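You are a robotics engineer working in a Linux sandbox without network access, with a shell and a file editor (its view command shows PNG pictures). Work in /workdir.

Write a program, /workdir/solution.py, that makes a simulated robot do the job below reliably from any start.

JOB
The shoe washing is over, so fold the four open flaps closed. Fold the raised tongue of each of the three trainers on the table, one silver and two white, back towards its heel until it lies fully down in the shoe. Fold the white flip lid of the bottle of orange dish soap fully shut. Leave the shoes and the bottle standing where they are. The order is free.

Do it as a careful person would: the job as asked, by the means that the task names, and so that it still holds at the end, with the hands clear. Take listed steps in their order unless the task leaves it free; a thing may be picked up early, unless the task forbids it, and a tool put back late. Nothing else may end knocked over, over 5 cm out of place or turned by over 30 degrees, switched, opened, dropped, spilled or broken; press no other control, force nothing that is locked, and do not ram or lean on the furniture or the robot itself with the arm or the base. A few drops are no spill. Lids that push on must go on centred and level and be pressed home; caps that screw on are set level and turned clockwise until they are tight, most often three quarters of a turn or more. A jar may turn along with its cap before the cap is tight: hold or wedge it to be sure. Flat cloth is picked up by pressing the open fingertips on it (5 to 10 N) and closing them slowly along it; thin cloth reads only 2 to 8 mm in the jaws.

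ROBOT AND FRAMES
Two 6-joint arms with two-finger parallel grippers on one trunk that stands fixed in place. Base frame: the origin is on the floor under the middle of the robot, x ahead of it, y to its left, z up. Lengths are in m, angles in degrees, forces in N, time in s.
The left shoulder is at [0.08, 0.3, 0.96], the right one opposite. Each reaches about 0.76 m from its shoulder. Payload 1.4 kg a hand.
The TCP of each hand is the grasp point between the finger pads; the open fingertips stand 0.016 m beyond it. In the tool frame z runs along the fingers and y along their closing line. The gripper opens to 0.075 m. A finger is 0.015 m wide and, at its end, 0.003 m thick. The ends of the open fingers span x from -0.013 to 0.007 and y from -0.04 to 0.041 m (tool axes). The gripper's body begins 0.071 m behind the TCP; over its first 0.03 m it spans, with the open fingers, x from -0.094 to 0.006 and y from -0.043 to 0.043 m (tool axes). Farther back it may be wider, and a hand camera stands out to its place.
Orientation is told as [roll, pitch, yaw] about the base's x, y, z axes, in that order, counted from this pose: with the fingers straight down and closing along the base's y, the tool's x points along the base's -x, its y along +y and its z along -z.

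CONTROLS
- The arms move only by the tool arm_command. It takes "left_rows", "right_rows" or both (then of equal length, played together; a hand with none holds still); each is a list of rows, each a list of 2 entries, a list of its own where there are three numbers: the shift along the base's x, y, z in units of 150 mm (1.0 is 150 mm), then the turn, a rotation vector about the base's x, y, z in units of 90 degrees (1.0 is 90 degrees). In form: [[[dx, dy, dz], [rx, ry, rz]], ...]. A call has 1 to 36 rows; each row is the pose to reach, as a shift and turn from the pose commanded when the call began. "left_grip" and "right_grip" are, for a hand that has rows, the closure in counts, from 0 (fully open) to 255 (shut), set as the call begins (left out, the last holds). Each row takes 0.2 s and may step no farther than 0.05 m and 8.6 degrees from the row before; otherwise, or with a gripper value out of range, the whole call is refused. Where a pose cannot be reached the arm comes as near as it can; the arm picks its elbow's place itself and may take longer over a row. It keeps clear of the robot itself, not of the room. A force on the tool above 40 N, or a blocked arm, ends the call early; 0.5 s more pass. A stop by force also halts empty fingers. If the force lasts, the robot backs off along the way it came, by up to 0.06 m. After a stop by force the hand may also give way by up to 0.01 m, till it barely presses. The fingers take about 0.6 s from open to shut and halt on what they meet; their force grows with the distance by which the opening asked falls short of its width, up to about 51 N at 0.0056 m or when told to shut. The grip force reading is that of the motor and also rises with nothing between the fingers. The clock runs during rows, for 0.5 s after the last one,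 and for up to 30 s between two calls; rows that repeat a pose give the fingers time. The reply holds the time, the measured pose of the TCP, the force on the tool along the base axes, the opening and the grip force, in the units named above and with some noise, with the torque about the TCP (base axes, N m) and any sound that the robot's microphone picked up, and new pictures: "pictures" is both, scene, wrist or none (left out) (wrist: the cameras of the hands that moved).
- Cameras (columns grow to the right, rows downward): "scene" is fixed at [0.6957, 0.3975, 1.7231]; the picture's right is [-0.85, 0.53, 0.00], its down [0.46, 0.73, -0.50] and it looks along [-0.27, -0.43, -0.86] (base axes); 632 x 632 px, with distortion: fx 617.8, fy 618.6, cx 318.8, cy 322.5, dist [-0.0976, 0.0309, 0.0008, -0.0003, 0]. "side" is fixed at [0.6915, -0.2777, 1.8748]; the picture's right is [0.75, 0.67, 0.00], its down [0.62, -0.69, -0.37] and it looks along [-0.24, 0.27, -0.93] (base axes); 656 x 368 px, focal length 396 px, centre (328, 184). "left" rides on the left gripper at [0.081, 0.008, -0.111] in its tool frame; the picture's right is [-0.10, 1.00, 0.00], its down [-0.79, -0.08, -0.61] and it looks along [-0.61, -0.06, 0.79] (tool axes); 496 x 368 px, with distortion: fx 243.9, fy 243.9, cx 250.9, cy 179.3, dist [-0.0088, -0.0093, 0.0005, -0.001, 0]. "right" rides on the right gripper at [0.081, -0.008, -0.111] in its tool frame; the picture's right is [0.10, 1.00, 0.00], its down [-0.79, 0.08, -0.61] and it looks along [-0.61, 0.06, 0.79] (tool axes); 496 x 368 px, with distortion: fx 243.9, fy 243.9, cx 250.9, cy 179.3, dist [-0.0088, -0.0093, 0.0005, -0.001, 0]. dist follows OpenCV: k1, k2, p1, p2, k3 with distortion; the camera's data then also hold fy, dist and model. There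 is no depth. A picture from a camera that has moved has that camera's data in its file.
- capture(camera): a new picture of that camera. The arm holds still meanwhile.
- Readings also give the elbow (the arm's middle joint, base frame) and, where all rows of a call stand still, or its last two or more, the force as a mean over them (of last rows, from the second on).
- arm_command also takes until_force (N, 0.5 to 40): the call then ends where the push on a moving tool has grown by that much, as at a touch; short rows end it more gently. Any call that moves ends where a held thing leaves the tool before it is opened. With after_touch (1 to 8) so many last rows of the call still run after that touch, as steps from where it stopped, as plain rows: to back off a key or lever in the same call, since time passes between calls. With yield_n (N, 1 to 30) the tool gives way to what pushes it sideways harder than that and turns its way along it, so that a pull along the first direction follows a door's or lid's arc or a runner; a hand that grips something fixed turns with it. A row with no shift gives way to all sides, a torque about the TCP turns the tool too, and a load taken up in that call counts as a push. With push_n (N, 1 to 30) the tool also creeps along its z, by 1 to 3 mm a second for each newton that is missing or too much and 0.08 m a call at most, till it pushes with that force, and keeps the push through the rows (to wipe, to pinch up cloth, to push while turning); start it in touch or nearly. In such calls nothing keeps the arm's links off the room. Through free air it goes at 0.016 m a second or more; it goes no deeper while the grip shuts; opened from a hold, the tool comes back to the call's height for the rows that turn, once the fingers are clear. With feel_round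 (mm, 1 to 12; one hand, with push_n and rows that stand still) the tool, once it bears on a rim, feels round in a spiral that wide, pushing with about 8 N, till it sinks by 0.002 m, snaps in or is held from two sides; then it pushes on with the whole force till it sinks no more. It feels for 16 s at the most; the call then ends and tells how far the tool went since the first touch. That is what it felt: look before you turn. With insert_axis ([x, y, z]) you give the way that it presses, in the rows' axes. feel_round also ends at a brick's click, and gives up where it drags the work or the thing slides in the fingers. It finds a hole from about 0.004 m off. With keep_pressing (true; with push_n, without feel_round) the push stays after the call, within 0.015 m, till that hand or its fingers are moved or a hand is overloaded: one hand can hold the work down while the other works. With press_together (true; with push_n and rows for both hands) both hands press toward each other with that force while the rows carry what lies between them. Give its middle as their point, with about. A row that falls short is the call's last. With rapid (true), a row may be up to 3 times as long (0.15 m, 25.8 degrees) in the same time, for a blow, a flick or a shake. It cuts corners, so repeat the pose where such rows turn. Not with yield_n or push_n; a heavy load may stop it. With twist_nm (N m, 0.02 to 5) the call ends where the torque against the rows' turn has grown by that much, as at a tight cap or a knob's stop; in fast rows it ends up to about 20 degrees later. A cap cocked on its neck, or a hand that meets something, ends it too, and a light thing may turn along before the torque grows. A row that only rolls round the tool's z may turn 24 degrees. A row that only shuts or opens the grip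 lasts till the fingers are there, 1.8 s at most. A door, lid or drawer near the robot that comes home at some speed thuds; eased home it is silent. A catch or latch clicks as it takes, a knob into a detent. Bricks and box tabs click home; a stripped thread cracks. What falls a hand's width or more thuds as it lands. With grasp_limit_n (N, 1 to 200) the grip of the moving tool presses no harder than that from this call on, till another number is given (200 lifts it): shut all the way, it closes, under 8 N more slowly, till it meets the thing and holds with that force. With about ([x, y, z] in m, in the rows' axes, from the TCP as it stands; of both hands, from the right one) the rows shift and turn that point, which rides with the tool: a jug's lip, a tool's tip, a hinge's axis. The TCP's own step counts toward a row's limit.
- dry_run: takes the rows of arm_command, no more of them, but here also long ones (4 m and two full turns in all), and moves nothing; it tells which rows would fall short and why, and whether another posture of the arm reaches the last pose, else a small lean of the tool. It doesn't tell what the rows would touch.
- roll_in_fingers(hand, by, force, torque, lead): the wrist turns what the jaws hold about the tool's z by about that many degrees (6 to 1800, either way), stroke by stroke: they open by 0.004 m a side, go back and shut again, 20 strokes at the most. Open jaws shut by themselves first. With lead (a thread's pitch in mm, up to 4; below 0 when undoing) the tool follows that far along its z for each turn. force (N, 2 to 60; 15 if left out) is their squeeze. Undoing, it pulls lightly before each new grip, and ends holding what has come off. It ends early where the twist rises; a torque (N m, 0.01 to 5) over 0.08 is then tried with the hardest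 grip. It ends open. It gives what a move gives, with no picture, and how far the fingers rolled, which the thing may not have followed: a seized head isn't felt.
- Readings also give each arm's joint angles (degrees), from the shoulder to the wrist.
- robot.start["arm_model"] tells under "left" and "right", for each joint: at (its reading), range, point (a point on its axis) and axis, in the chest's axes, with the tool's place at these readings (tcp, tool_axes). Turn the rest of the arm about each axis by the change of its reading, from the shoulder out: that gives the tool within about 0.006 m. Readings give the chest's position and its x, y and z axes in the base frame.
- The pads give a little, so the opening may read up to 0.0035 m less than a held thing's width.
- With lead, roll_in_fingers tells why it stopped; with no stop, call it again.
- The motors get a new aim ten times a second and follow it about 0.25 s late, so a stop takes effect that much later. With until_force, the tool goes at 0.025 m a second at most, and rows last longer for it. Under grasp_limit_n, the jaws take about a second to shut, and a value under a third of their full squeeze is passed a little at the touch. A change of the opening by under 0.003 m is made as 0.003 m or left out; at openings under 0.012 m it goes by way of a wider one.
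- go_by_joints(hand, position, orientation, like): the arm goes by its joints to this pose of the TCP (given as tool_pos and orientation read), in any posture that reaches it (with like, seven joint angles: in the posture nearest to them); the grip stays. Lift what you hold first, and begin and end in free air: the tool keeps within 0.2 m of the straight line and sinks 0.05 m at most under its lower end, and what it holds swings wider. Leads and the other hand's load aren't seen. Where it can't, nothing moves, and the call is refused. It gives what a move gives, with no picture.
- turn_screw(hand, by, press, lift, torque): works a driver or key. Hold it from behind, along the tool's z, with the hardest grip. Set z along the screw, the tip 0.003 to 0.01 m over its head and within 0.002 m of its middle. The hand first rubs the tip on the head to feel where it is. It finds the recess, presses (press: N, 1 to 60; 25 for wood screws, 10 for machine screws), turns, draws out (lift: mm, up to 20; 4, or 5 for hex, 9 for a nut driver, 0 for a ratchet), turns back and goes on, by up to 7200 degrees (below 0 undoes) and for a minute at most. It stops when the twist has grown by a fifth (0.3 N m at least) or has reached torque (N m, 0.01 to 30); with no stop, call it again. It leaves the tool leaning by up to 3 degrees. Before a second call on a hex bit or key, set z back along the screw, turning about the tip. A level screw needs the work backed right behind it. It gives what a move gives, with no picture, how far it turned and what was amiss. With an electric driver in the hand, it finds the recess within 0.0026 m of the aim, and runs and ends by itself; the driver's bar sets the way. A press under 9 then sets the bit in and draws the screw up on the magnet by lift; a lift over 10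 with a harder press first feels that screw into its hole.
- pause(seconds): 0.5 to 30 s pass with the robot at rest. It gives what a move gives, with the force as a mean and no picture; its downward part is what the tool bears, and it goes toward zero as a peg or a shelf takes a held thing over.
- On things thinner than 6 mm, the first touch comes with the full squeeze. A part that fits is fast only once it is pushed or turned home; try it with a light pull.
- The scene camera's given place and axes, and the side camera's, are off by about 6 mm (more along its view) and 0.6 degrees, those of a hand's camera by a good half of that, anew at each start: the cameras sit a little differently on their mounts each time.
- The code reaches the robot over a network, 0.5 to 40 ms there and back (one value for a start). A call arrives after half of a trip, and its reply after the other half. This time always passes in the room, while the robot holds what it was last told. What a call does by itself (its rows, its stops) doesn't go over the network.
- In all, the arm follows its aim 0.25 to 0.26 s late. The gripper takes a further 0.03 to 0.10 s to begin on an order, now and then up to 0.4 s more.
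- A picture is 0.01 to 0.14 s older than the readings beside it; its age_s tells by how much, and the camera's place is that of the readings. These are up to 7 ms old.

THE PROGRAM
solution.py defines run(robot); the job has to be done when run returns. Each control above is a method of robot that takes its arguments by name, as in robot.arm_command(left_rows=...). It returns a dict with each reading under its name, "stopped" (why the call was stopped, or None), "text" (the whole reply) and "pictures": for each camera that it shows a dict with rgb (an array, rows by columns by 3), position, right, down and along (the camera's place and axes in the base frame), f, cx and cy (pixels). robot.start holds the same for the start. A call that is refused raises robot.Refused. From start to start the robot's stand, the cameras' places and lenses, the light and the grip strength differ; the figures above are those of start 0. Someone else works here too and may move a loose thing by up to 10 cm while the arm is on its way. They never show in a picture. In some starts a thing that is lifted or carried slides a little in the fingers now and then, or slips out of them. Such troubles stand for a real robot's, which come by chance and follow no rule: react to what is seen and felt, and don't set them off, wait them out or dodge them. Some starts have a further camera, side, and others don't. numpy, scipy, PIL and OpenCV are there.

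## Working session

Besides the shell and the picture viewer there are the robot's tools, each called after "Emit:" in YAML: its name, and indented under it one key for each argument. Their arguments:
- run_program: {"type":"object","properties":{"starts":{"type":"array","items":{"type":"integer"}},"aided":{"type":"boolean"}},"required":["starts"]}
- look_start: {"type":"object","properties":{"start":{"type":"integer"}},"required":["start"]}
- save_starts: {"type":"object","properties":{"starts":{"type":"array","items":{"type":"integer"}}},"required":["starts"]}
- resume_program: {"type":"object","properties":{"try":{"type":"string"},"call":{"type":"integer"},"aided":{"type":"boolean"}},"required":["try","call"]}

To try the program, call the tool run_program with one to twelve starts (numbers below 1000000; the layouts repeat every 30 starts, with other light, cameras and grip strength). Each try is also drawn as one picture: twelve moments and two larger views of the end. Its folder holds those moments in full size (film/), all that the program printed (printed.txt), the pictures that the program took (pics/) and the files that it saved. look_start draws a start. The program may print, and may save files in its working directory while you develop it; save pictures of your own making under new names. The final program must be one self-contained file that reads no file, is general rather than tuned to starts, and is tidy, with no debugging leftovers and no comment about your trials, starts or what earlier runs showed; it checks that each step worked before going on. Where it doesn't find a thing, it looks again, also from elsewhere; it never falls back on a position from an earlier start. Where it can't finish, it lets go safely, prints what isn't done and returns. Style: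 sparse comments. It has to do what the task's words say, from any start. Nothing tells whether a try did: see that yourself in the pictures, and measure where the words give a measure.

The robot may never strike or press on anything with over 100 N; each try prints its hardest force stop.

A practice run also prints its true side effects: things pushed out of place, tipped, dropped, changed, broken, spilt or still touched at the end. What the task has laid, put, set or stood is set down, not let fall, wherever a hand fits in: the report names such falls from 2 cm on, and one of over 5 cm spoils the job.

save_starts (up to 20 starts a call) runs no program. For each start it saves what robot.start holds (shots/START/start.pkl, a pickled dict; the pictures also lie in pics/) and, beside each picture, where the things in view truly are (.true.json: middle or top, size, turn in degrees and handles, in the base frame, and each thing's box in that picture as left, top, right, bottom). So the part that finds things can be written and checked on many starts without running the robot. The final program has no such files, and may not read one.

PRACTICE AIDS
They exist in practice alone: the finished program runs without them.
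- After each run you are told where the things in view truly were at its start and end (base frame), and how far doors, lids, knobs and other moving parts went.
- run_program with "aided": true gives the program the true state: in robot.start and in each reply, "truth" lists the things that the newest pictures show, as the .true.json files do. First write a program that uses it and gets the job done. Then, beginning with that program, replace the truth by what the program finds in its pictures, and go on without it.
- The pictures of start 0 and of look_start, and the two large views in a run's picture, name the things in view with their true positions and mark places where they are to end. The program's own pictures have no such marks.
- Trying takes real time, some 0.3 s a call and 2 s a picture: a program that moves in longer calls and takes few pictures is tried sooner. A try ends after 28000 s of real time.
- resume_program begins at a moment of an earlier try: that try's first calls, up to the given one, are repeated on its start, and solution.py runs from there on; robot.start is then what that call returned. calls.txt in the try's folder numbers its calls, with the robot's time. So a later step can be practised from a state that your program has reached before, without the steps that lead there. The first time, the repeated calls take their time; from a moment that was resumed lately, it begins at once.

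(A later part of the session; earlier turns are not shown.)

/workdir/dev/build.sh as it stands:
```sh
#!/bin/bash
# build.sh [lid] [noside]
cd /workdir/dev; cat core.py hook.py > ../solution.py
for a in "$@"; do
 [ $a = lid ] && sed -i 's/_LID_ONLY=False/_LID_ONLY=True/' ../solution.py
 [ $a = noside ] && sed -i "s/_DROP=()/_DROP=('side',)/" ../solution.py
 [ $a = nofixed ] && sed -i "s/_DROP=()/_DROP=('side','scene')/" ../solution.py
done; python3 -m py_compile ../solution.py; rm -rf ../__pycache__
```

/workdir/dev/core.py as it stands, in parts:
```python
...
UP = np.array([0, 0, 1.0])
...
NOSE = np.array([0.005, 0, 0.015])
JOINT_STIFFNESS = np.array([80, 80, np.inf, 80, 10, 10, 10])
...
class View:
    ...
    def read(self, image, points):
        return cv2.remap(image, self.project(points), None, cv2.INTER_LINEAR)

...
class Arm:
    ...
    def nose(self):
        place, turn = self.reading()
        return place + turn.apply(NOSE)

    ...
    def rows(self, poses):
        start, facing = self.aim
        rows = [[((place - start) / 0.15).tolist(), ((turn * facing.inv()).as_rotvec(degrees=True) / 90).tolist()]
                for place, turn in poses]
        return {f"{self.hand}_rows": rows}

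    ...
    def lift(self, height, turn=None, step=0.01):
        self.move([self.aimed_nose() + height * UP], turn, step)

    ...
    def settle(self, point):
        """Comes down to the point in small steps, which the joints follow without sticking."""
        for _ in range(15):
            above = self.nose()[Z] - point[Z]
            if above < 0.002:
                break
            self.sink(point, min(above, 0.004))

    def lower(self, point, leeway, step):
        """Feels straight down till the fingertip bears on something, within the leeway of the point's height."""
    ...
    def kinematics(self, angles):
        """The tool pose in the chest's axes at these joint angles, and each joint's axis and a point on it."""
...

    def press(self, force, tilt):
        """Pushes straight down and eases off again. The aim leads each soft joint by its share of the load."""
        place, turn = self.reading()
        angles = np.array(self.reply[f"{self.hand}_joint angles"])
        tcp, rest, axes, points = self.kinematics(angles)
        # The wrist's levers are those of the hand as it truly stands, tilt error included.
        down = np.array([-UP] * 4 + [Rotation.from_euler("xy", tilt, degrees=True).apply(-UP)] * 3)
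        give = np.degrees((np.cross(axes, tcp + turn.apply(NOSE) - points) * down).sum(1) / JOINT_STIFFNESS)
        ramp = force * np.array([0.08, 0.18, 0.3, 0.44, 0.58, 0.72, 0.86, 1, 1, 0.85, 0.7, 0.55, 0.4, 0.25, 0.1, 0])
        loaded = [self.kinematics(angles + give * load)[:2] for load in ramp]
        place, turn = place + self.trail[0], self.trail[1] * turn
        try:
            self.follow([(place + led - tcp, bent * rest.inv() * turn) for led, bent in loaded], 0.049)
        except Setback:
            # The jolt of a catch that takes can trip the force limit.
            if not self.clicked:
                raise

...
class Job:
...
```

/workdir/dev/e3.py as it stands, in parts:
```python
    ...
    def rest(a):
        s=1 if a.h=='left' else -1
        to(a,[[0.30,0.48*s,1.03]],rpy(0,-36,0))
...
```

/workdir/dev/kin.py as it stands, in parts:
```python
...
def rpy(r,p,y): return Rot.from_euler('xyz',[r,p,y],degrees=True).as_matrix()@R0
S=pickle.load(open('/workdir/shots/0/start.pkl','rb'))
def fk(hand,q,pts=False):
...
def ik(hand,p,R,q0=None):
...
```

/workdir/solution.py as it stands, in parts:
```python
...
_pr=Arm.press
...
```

```bash
cd /workdir/dev; python3 - <<'E'
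s=open('exp1.py').read()
i=s.index('    last=0')
s=s[:i]+'''    def pose(load,dy,dx=0):
        led,bent=a.kinematics(ang+give*load)[:2];return place+led-tcp+(dx,dy,0),bent*rest.inv()*turn
    for name,poses in (('load',[pose(f,0) for f in (2,4,6,8,9)]),('hold',[pose(9,0)]*10),*[('y%d'%(d*1000),[pose(9,d)]*2) for d in (.005,.01,.015,.02)],('hold',[pose(9,.02)]*10),*[('y%d'%(d*1000),[pose(9,d)]*2) for d in (.01,0,-.005,-.01)]):
        r=robot.arm_command(**a.rows(poses),pictures='wrist');a.aim=poses[-1];a.reply=r
        b=[t for t in r['truth'] if 'soap' in t['name']]
        print(name,((a.nose()-n0)*1000).round(1),'F',r['left_contact_force'],[t.get('centre') for t in b][:1],r['stopped'] and r['stopped'][:60],r.get('heard'))
        if r['stopped']: break
'''
open('exp2.py','w').write(s)
E
(cat core.py exp2.py; echo "TILT=(-1.2,2.5)") > ../solution.py
```

```text
(no output)
```

Emit:
resume_program:
  try: "017_start18"
  call: 64
  aided: true

```text
start 18: the program ran to its end; ended at 101 s after 12 calls; force stops 0; side effects: none; picture: runs/021_start18/film.png
truly, at the start (base frame, m): silver trainer tongue middle [0.522, -0.3, 0.831], turned to 100.1 degrees (shut 0.0, open 150.0); white left trainer tongue middle [0.554, -0.1, 0.832], turned to 70.0 degrees (shut 0.0, open 150.0); white right trainer tongue middle [0.554, 0.1, 0.832], turned to 70.0 degrees (shut 0.0, open 150.0); dish soap flip lid middle [0.6, 0.302, 0.987], turned to 88.0 degrees (shut 0.0, open 150.0); dish soap bottle middle [0.6, 0.28, 0.843], turned 90.0 degrees; white right trainer middle [0.622, 0.099, 0.774], turned -180.0 degrees; green brush pot middle [0.75, 0.418, 0.763], turned 90.0 degrees; silver trainer middle [0.622, -0.301, 0.775], turned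 -180.0 degrees; red brush pot middle [0.732, 0.518, 0.763], turned 90.0 degrees
truly, at the end (base frame, m): silver trainer tongue middle [0.522, -0.3, 0.831], turned to 100.1 degrees (shut 0.0, open 150.0); white left trainer tongue middle [0.554, -0.1, 0.832], turned to 70.0 degrees (shut 0.0, open 150.0); white right trainer tongue middle [0.554, 0.1, 0.832], turned to 70.0 degrees (shut 0.0, open 150.0); dish soap flip lid middle [0.6, 0.281, 0.975], turned to 6.2 degrees (shut 0.0, open 150.0); dish soap bottle middle [0.6, 0.28, 0.843], turned 90.0 degrees; white right trainer middle [0.622, 0.099, 0.774], turned -180.0 degrees; green brush pot middle [0.75, 0.418, 0.763], turned 90.0 degrees; red brush pot middle [0.732, 0.518, 0.763], turned 90.0 degrees; white left trainer middle [0.622, -0.099, 0.774], turned 180.0 degrees
truly, parts that move: silver trainer tongue turns from 0 (shut) to 150 (open) degrees: 100.1 at the start, 100.1 to 100.1 on the way, 100.1 at the end; white left trainer tongue turns from 0 (shut) to 150 (open) degrees: 70 at the start, 70 to 70 on the way, 70 at the end; white right trainer tongue turns from 0 (shut) to 150 (open) degrees: 70 at the start, 70 to 70 on the way, 70 at the end; dish soap flip lid turns from 0 (shut) to 150 (open) degrees: 88 at the start, 5.4 to 88 on the way, 6.2 at the end
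[ 4.2 24.5  0.  83.9 22.8 94.1  3. ]
[ 0.    0.37  0.    0.29  0.96 -0.06  0.01]
load [-2.6  0.3 -3.4] F [3.0, 0.9, 8.7] [[0.6, 0.28, 0.975]] None None
hold [-2.7  0.3 -3.5] F [2.3, -0.6, 7.9] [[0.6, 0.28, 0.975]] None None
y5 [-3.1  4.1 -3.8] F [1.6, -0.2, 7.2] [[0.6, 0.28, 0.975]] None None
y10 [-3.3 12.1 -4.5] F [2.4, 0.0, 7.4] [[0.6, 0.28, 0.975]] None None
y15 [-3.4 16.6 -4.7] F [0.8, -0.1, 7.8] [[0.6, 0.28, 0.975]] None None
y20 [-4.  22.1 -5.4] F [0.8, -0.3, 6.8] [[0.6, 0.28, 0.975]] None None
hold [-4.  22.2 -5.5] F [2.1, 0.1, 7.1] [[0.6, 0.28, 0.975]] None None
y10 [-3.5 15.3 -4.8] F [1.0, 2.1, 8.1] [[0.6, 0.28, 0.975]] None None
y0 [-3.2  3.8 -3.8] F [0.0, 2.0, 7.1] [[0.6, 0.28, 0.975]] None None
y-5 [-3.2 -2.  -3.5] F [-2.1, 1.8, 6.5] [[0.6, 0.28, 0.975]] None None
y-10 [-39.5  -8.3 -54.3] F [0.1, 0.5, 1.4] [[0.6, 0.281, 0.975]] None None
```

```bash
cd /workdir/dev; cat > t9.py <<'E'
from kin import *
from scipy.optimize import minimize
N=np.array([.005,0,.015]);idx=[0,1,3,4,5,6];K=np.array([80,80,80,10,10,10.])
def nose(q6):
    q=np.zeros(7);q[idx]=np.degrees(q6);p,R=fk('left',q);return p+R@N
def jac(q):return np.array([(nose(q+d)-nose(q-d))/2e-4 for d in np.eye(6)*1e-4]).T
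for x,ths in((.5,(15,25,36,43)),(.55,(27,36,43)),(.6,(33,36,43,50))):
  for th in ths:
    R=rpy(0,-th,0);p=np.array([x,.27,.979]);q,e=ik('left',p-R@N,R);q=np.radians(q[idx]);J=jac(q)
    Hz=np.array([(jac(q+d)[2]-jac(q-d)[2])/2e-3 for d in np.eye(6)*1e-3]);out=[]
    for F in (10,20,30,35):
        H=np.diag(K)-F*Hz;C=J@np.linalg.inv(H)@J.T;S=np.linalg.inv(C)
        out.append('F%d cx%.1f cy%.1f'%(F,1e3/S[0,0],1e3/S[1,1]))
    print(x,th,'wrist deg/N %.2f'%abs(np.degrees(J[2,3]/10)),'lead/N %.1f'%(1e3*np.linalg.norm(J@(J[2]/K))),*out)
E
OMP_NUM_THREADS=1 python3 t9.py
```

```text
0.5 15 wrist deg/N 0.11 lead/N 3.3 F10 cx8.9 cy6.8 F20 cx12.7 cy8.1 F30 cx22.4 cy10.6 F35 cx36.3 cy12.8
0.5 25 wrist deg/N 0.36 lead/N 4.5 F10 cx6.5 cy6.7 F20 cx7.8 cy7.9 F30 cx10.0 cy10.0 F35 cx11.6 cy11.8
0.5 36 wrist deg/N 0.63 lead/N 6.2 F10 cx4.0 cy6.6 F20 cx4.4 cy7.6 F30 cx4.9 cy9.2 F35 cx5.1 cy10.4
0.5 43 wrist deg/N 0.79 lead/N 7.3 F10 cx2.9 cy6.6 F20 cx3.0 cy7.4 F30 cx3.2 cy8.7 F35 cx3.3 cy9.6
0.55 27 wrist deg/N 0.41 lead/N 5.2 F10 cx6.3 cy7.3 F20 cx7.6 cy8.4 F30 cx9.5 cy10.4 F35 cx11.0 cy12.1
0.55 36 wrist deg/N 0.63 lead/N 6.6 F10 cx4.4 cy7.2 F20 cx4.9 cy8.2 F30 cx5.5 cy9.8 F35 cx5.8 cy11.0
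0.55 43 wrist deg/N 0.79 lead/N 7.7 F10 cx3.2 cy7.1 F20 cx3.4 cy8.0 F30 cx3.6 cy9.3 F35 cx3.8 cy10.2
0.6 33 wrist deg/N 0.56 lead/N 6.5 F10 cx5.3 cy7.9 F20 cx6.1 cy8.9 F30 cx7.2 cy10.6 F35 cx7.9 cy12.0
0.6 36 wrist deg/N 0.63 lead/N 7.0 F10 cx4.7 cy7.9 F20 cx5.3 cy8.8 F30 cx6.0 cy10.4 F35 cx6.5 cy11.6
0.6 43 wrist deg/N 0.79 lead/N 8.2 F10 cx3.5 cy7.8 F20 cx3.7 cy8.6 F30 cx4.1 cy9.9 F35 cx4.3 cy10.8
0.6 50 wrist deg/N 0.94 lead/N 9.3 F10 cx2.5 cy7.7 F20 cx2.6 cy8.4 F30 cx2.8 cy9.4 F35 cx2.8 cy10.1
```

```bash
cd /workdir/dev; python3 - <<'E'
s=open('core.py').read()
def rep(a,b):
    global s
    assert s.count(a)==1,(s.count(a),a)
    s=s.replace(a,b)
rep('''    def press(self, force, tilt):
        """Pushes straight down and eases off again. The aim leads each soft joint by its share of the load."""''',
'''    def press(self, force, tilt, way=-UP):
        """Pushes that way and eases off again. The aim leads each soft joint by its share of the load."""''')
rep('''        down = np.array([-UP] * 4 + [Rotation.from_euler("xy", tilt, degrees=True).apply(-UP)] * 3)
        give = np.degrees((np.cross(axes, tcp + turn.apply(NOSE) - points) * down).sum(1) / JOINT_STIFFNESS)
''','''        ways = np.array([way] * 4 + [Rotation.from_euler("xy", tilt, degrees=True).apply(way)] * 3)
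        give = np.degrees((np.cross(axes, tcp + turn.apply(NOSE) - points) * ways).sum(1) / JOINT_STIFFNESS)
''')
open('core.py','w').write(s)
E
cat > exp3.py <<'E'

def _snap(self,arm,point,tilt):
    turn=arm.aim[1];out=[]
    for b in (0,.03,.06,0,.03,.06):
        arm.settle(point+.011*UP);arm.lower(point,.01,.003)
        p=arm.nose()
        try: _pr(arm,21,tilt,b*self.lid_heading-UP)
        except Setback: pass
        out.append('b%.2f %s'%(b,np.round((arm.nose()-p)*1000).astype(int).tolist()))
        arm.lift(.045,turn)
        if arm.clicked: break
    print('tilt',tilt.round(1),*out,arm.clicked);raise KeyError
Job.snap=_snap
traceback.format_exc=lambda:''
E
./build.sh lid noside; cat exp3.py >> ../solution.py; sed -i 's/0.86, 1, 1, 0.85, 0.7, 0.55, 0.4, 0.25, 0.1, 0\]/0.86, 1]/' ../solution.py
```

```text
(no output)
```

Emit:
run_program:
  starts: [18,16,7,2]
  aided: true

```text
start 18: the program ran to its end; ended at 115 s after 80 calls; force stops 0; side effects: none; picture: runs/022_start18/film.png
truly, at the start (base frame, m): silver trainer tongue middle [0.522, -0.3, 0.831], turned to 100.1 degrees (shut 0.0, open 150.0); white left trainer tongue middle [0.554, -0.1, 0.832], turned to 70.0 degrees (shut 0.0, open 150.0); white right trainer tongue middle [0.554, 0.1, 0.832], turned to 70.0 degrees (shut 0.0, open 150.0); dish soap flip lid middle [0.6, 0.302, 0.987], turned to 88.0 degrees (shut 0.0, open 150.0); dish soap bottle middle [0.6, 0.28, 0.843], turned 90.0 degrees; white right trainer middle [0.622, 0.099, 0.774], turned -180.0 degrees; green brush pot middle [0.75, 0.418, 0.763], turned 90.0 degrees; silver trainer middle [0.622, -0.301, 0.775], turned -180.0 degrees; red brush pot middle [0.732, 0.518, 0.763],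 turned 90.0 degrees
truly, at the end (base frame, m): silver trainer tongue middle [0.522, -0.3, 0.831], turned to 100.1 degrees (shut 0.0, open 150.0); white left trainer tongue middle [0.554, -0.1, 0.832], turned to 70.0 degrees (shut 0.0, open 150.0); white right trainer tongue middle [0.554, 0.1, 0.832], turned to 70.0 degrees (shut 0.0, open 150.0); dish soap flip lid middle [0.573, 0.274, 0.973], turned to -0.0 degrees (shut 0.0, open 150.0); dish soap bottle middle [0.573, 0.275, 0.844], turned 98.0 degrees; white right trainer middle [0.622, 0.099, 0.774], turned -180.0 degrees; green brush pot middle [0.75, 0.418, 0.763], turned 90.0 degrees; red brush pot middle [0.732, 0.518, 0.763], turned 90.0 degrees
truly, parts that move: silver trainer tongue turns from 0 (shut) to 150 (open) degrees: 100.1 at the start, 100.1 to 100.1 on the way, 100.1 at the end; white left trainer tongue turns from 0 (shut) to 150 (open) degrees: 70 at the start, 70 to 70 on the way, 70 at the end; white right trainer tongue turns from 0 (shut) to 150 (open) degrees: 70 at the start, 70 to 70 on the way, 70 at the end; dish soap flip lid turns from 0 (shut) to 150 (open) degrees: 88 at the start, 0 to 88 on the way, -0 at the end
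tilt [-0.9  2.2] b0.00 [-5, -1, -6] b0.03 [-66, 3, -113] True

t115 cpu33 ['MOVED dish soap bottle [0.6, 0.28, 0.843] [0.58, 0.277, 0.845] 90.0 90.0', 'MOVED dish soap bottle [0.58, 0.277, 0.845] [0.593, 0.279, 0.845] 90.0 90.0', 'MOVED dish soap bottle [0.593, 0.279, 0.845] [0.6, 0.279, 0.843] 90.0 92.0', 'SETBACK shut_lid nothing was felt under the fingertip', 'MOVED dish soap bottle [0.599, 0.279, 0.844] [0.576, 0.277, 0.845] 92.0 92.0', 'MOVED dish soap bottle [0.576, 0.277, 0.845] [0.593, 0.278, 0.845] 92.0 91.0', 'MOVED dish soap bottle [0.593, 0.278, 0.845] [0.601, 0.279, 0.844] 91.0 91.0', 'MOVED dish soap bottle [0.603, 0.279, 0.844] [0.595, 0.28, 0.845] 91.0 94.0', 'MOVED dish soap bottle [0.595, 0.28, 0.845] [0.575, 0.275, 0.844] 94.0 98.0'] []

start 16: the program ran to its end; ended at 86 s after 62 calls; force stops 1, the hardest at 42 N; side effects: none; picture: runs/022_start16/film.png
truly, at the start (base frame, m): silver trainer tongue middle [0.422, -0.3, 0.831], turned to 100.1 degrees (shut 0.0, open 150.0); white left trainer tongue middle [0.454, -0.1, 0.832], turned to 70.0 degrees (shut 0.0, open 150.0); white right trainer tongue middle [0.454, 0.1, 0.832], turned to 70.0 degrees (shut 0.0, open 150.0); dish soap flip lid middle [0.5, 0.302, 0.987], turned to 88.0 degrees (shut 0.0, open 150.0); silver trainer middle [0.522, -0.301, 0.775], turned -180.0 degrees; dish soap bottle middle [0.5, 0.28, 0.843], turned 90.0 degrees; white left trainer middle [0.522, -0.099, 0.774], turned 180.0 degrees; white right trainer middle [0.522, 0.099, 0.774], turned -180.0 degrees; green brush pot middle [0.65, 0.418, 0.763], turned 90.0 degrees; red brush pot middle [0.632, 0.518, 0.763], turned 90.0 degrees
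truly, at the end (base frame, m): silver trainer tongue middle [0.422, -0.3, 0.831], turned to 100.1 degrees (shut 0.0, open 150.0); white left trainer tongue middle [0.454, -0.1, 0.832], turned to 70.0 degrees (shut 0.0, open 150.0); white right trainer tongue middle [0.454, 0.1, 0.832], turned to 70.0 degrees (shut 0.0, open 150.0); dish soap flip lid middle [0.5, 0.28, 0.973], turned to -0.0 degrees (shut 0.0, open 150.0); dish soap bottle middle [0.5, 0.28, 0.843], turned 90.0 degrees; white right trainer middle [0.522, 0.099, 0.774], turned -180.0 degrees; green brush pot middle [0.65, 0.418, 0.763], turned 90.0 degrees; red brush pot middle [0.632, 0.518, 0.763], turned 90.0 degrees; silver trainer middle [0.522, -0.301, 0.775], turned -180.0 degrees
truly, parts that move: silver trainer tongue turns from 0 (shut) to 150 (open) degrees: 100.1 at the start, 100.1 to 100.1 on the way, 100.1 at the end; white left trainer tongue turns from 0 (shut) to 150 (open) degrees: 70 at the start, 70 to 70 on the way, 70 at the end; white right trainer tongue turns from 0 (shut) to 150 (open) degrees: 70 at the start, 70 to 70 on the way, 70 at the end; dish soap flip lid turns from 0 (shut) to 150 (open) degrees: 88 at the start, -0 to 88 on the way, -0 at the end
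tilt [-0.3 -0.5] b0.00 [-5, 0, -8] b0.03 [22, 11, 2] b0.06 [-5, -2, -6] b0.00 [8, -1, -2] True

t86 cpu20 ['MOVED dish soap bottle [0.5, 0.28, 0.843] [0.474, 0.28, 0.845] 90.0 90.0', 'MOVED dish soap bottle [0.474, 0.28, 0.845] [0.493, 0.279, 0.845] 90.0 90.0', 'MOVED dish soap bottle [0.493, 0.279, 0.845] [0.5, 0.28, 0.843] 90.0 90.0', 'MOVED dish soap bottle [0.5, 0.28, 0.844] [0.475, 0.277, 0.845] 90.0 90.0', 'MOVED dish soap bottle [0.475, 0.277, 0.845] [0.493, 0.279, 0.845] 90.0 90.0', 'MOVED dish soap bottle [0.493, 0.279, 0.845] [0.499, 0.279, 0.844] 90.0 90.0'] []

start 7: the program ran to its end; ended at 83 s after 59 calls; force stops 0; side effects: dish soap flip is still touched; picture: runs/022_start7/film.png
truly, at the start (base frame, m): silver trainer tongue middle [0.422, -0.3, 0.831], turned to 100.1 degrees (shut 0.0, open 150.0); white left trainer tongue middle [0.454, -0.1, 0.832], turned to 70.0 degrees (shut 0.0, open 150.0); white right trainer tongue middle [0.454, 0.1, 0.832], turned to 70.0 degrees (shut 0.0, open 150.0); dish soap flip lid middle [0.5, 0.302, 0.987], turned to 88.0 degrees (shut 0.0, open 150.0); silver trainer middle [0.522, -0.301, 0.775], turned -180.0 degrees; dish soap bottle middle [0.5, 0.28, 0.843], turned 90.0 degrees; white left trainer middle [0.522, -0.099, 0.774], turned 180.0 degrees; white right trainer middle [0.522, 0.099, 0.774], turned -180.0 degrees; green brush pot middle [0.65, 0.418, 0.763], turned 90.0 degrees; red brush pot middle [0.632, 0.518, 0.763], turned 90.0 degrees
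truly, at the end (base frame, m): silver trainer tongue middle [0.422, -0.3, 0.831], turned to 100.1 degrees (shut 0.0, open 150.0); white left trainer tongue middle [0.454, -0.1, 0.832], turned to 70.0 degrees (shut 0.0, open 150.0); white right trainer tongue middle [0.454, 0.1, 0.832], turned to 70.0 degrees (shut 0.0, open 150.0); dish soap flip lid middle [0.446, 0.279, 0.972], turned to -0.0 degrees (shut 0.0, open 150.0); dish soap bottle middle [0.473, 0.279, 0.845], turned 90.0 degrees; white right trainer middle [0.522, 0.099, 0.774], turned -180.0 degrees; green brush pot middle [0.65, 0.418, 0.763], turned 90.0 degrees; red brush pot middle [0.632, 0.518, 0.763], turned 90.0 degrees; silver trainer middle [0.522, -0.301, 0.775], turned -180.0 degrees
truly, parts that move: silver trainer tongue turns from 0 (shut) to 150 (open) degrees: 100.1 at the start, 100.1 to 100.1 on the way, 100.1 at the end; white left trainer tongue turns from 0 (shut) to 150 (open) degrees: 70 at the start, 70 to 70 on the way, 70 at the end; white right trainer tongue turns from 0 (shut) to 150 (open) degrees: 70 at the start, 70 to 70 on the way, 70 at the end; dish soap flip lid turns from 0 (shut) to 150 (open) degrees: 88 at the start, -0 to 88 on the way, -0 at the end
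tilt [-2.8 -0.3] b0.00 [-6, 0, -6] b0.03 [22, 7, 3] b0.06 [-6, -2, -6] b0.00 [-5, 0, -15] True

t83 cpu19 ['MOVED dish soap bottle [0.5, 0.28, 0.844] [0.472, 0.28, 0.845] 90.0 90.0', 'MOVED dish soap bottle [0.472, 0.28, 0.845] [0.493, 0.279, 0.845] 90.0 90.0', 'MOVED dish soap bottle [0.493, 0.279, 0.845] [0.499, 0.279, 0.844] 90.0 90.0', 'MOVED dish soap bottle [0.5, 0.28, 0.844] [0.476, 0.276, 0.845] 90.0 90.0', 'MOVED dish soap bottle [0.476, 0.276, 0.845] [0.494, 0.278, 0.845] 90.0 90.0', 'MOVED dish soap bottle [0.494, 0.278, 0.845] [0.5, 0.28, 0.844] 90.0 90.0', 'MOVED dish soap bottle [0.501, 0.28, 0.844] [0.473, 0.279, 0.845] 90.0 90.0'] []

start 2: the program ran to its end; ended at 83 s after 60 calls; force stops 0; side effects: dish soap flip is still touched; picture: runs/022_start2/film.png
truly, at the start (base frame, m): silver trainer tongue middle [0.472, -0.3, 0.831], turned to 100.1 degrees (shut 0.0, open 150.0); white left trainer tongue middle [0.504, -0.1, 0.832], turned to 70.0 degrees (shut 0.0, open 150.0); white right trainer tongue middle [0.504, 0.1, 0.832], turned to 70.0 degrees (shut 0.0, open 150.0); dish soap flip lid middle [0.55, 0.302, 0.987], turned to 88.0 degrees (shut 0.0, open 150.0); dish soap bottle middle [0.55, 0.28, 0.843], turned 90.0 degrees; white right trainer middle [0.572, 0.099, 0.774], turned -180.0 degrees; green brush pot middle [0.7, 0.418, 0.763], turned 90.0 degrees; silver trainer middle [0.572, -0.301, 0.775], turned -180.0 degrees; red brush pot middle [0.682, 0.518, 0.763], turned 90.0 degrees
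truly, at the end (base frame, m): silver trainer tongue middle [0.472, -0.3, 0.831], turned to 100.1 degrees (shut 0.0, open 150.0); white left trainer tongue middle [0.504, -0.1, 0.832], turned to 70.0 degrees (shut 0.0, open 150.0); white right trainer tongue middle [0.504, 0.1, 0.832], turned to 70.0 degrees (shut 0.0, open 150.0); dish soap flip lid middle [0.513, 0.279, 0.973], turned to -0.0 degrees (shut 0.0, open 150.0); dish soap bottle middle [0.532, 0.279, 0.845], turned 89.0 degrees; white right trainer middle [0.572, 0.099, 0.774], turned -180.0 degrees; green brush pot middle [0.7, 0.418, 0.763], turned 90.0 degrees; red brush pot middle [0.682, 0.518, 0.763], turned 90.0 degrees; silver trainer middle [0.572, -0.301, 0.775], turned -180.0 degrees; white left trainer middle [0.572, -0.099, 0.774], turned 180.0 degrees
truly, parts that move: silver trainer tongue turns from 0 (shut) to 150 (open) degrees: 100.1 at the start, 100.1 to 100.1 on the way, 100.1 at the end; white left trainer tongue turns from 0 (shut) to 150 (open) degrees: 70 at the start, 70 to 70 on the way, 70 at the end; white right trainer tongue turns from 0 (shut) to 150 (open) degrees: 70 at the start, 70 to 70 on the way, 70 at the end; dish soap flip lid turns from 0 (shut) to 150 (open) degrees: 88 at the start, -0 to 88 on the way, -0 at the end
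tilt [ 0.8 -4.1] b0.00 [-4, -2, -9] b0.03 [26, 16, 2] b0.06 [-5, -4, -8] b0.00 [-5, 0, -18] True

t83 cpu19 ['MOVED dish soap bottle [0.55, 0.28, 0.843] [0.531, 0.28, 0.845] 90.0 90.0', 'MOVED dish soap bottle [0.531, 0.28, 0.845] [0.545, 0.279, 0.844] 90.0 90.0', 'MOVED dish soap bottle [0.545, 0.279, 0.844] [0.55, 0.28, 0.843] 90.0 90.0', 'MOVED dish soap bottle [0.549, 0.279, 0.844] [0.533, 0.278, 0.845] 90.0 90.0', 'MOVED dish soap bottle [0.533, 0.278, 0.845] [0.545, 0.278, 0.844] 90.0 89.0', 'MOVED dish soap bottle [0.545, 0.278, 0.844] [0.549, 0.279, 0.844] 89.0 89.0', 'MOVED dish soap bottle [0.55, 0.28, 0.843] [0.532, 0.279, 0.845] 89.0 89.0'] []
```

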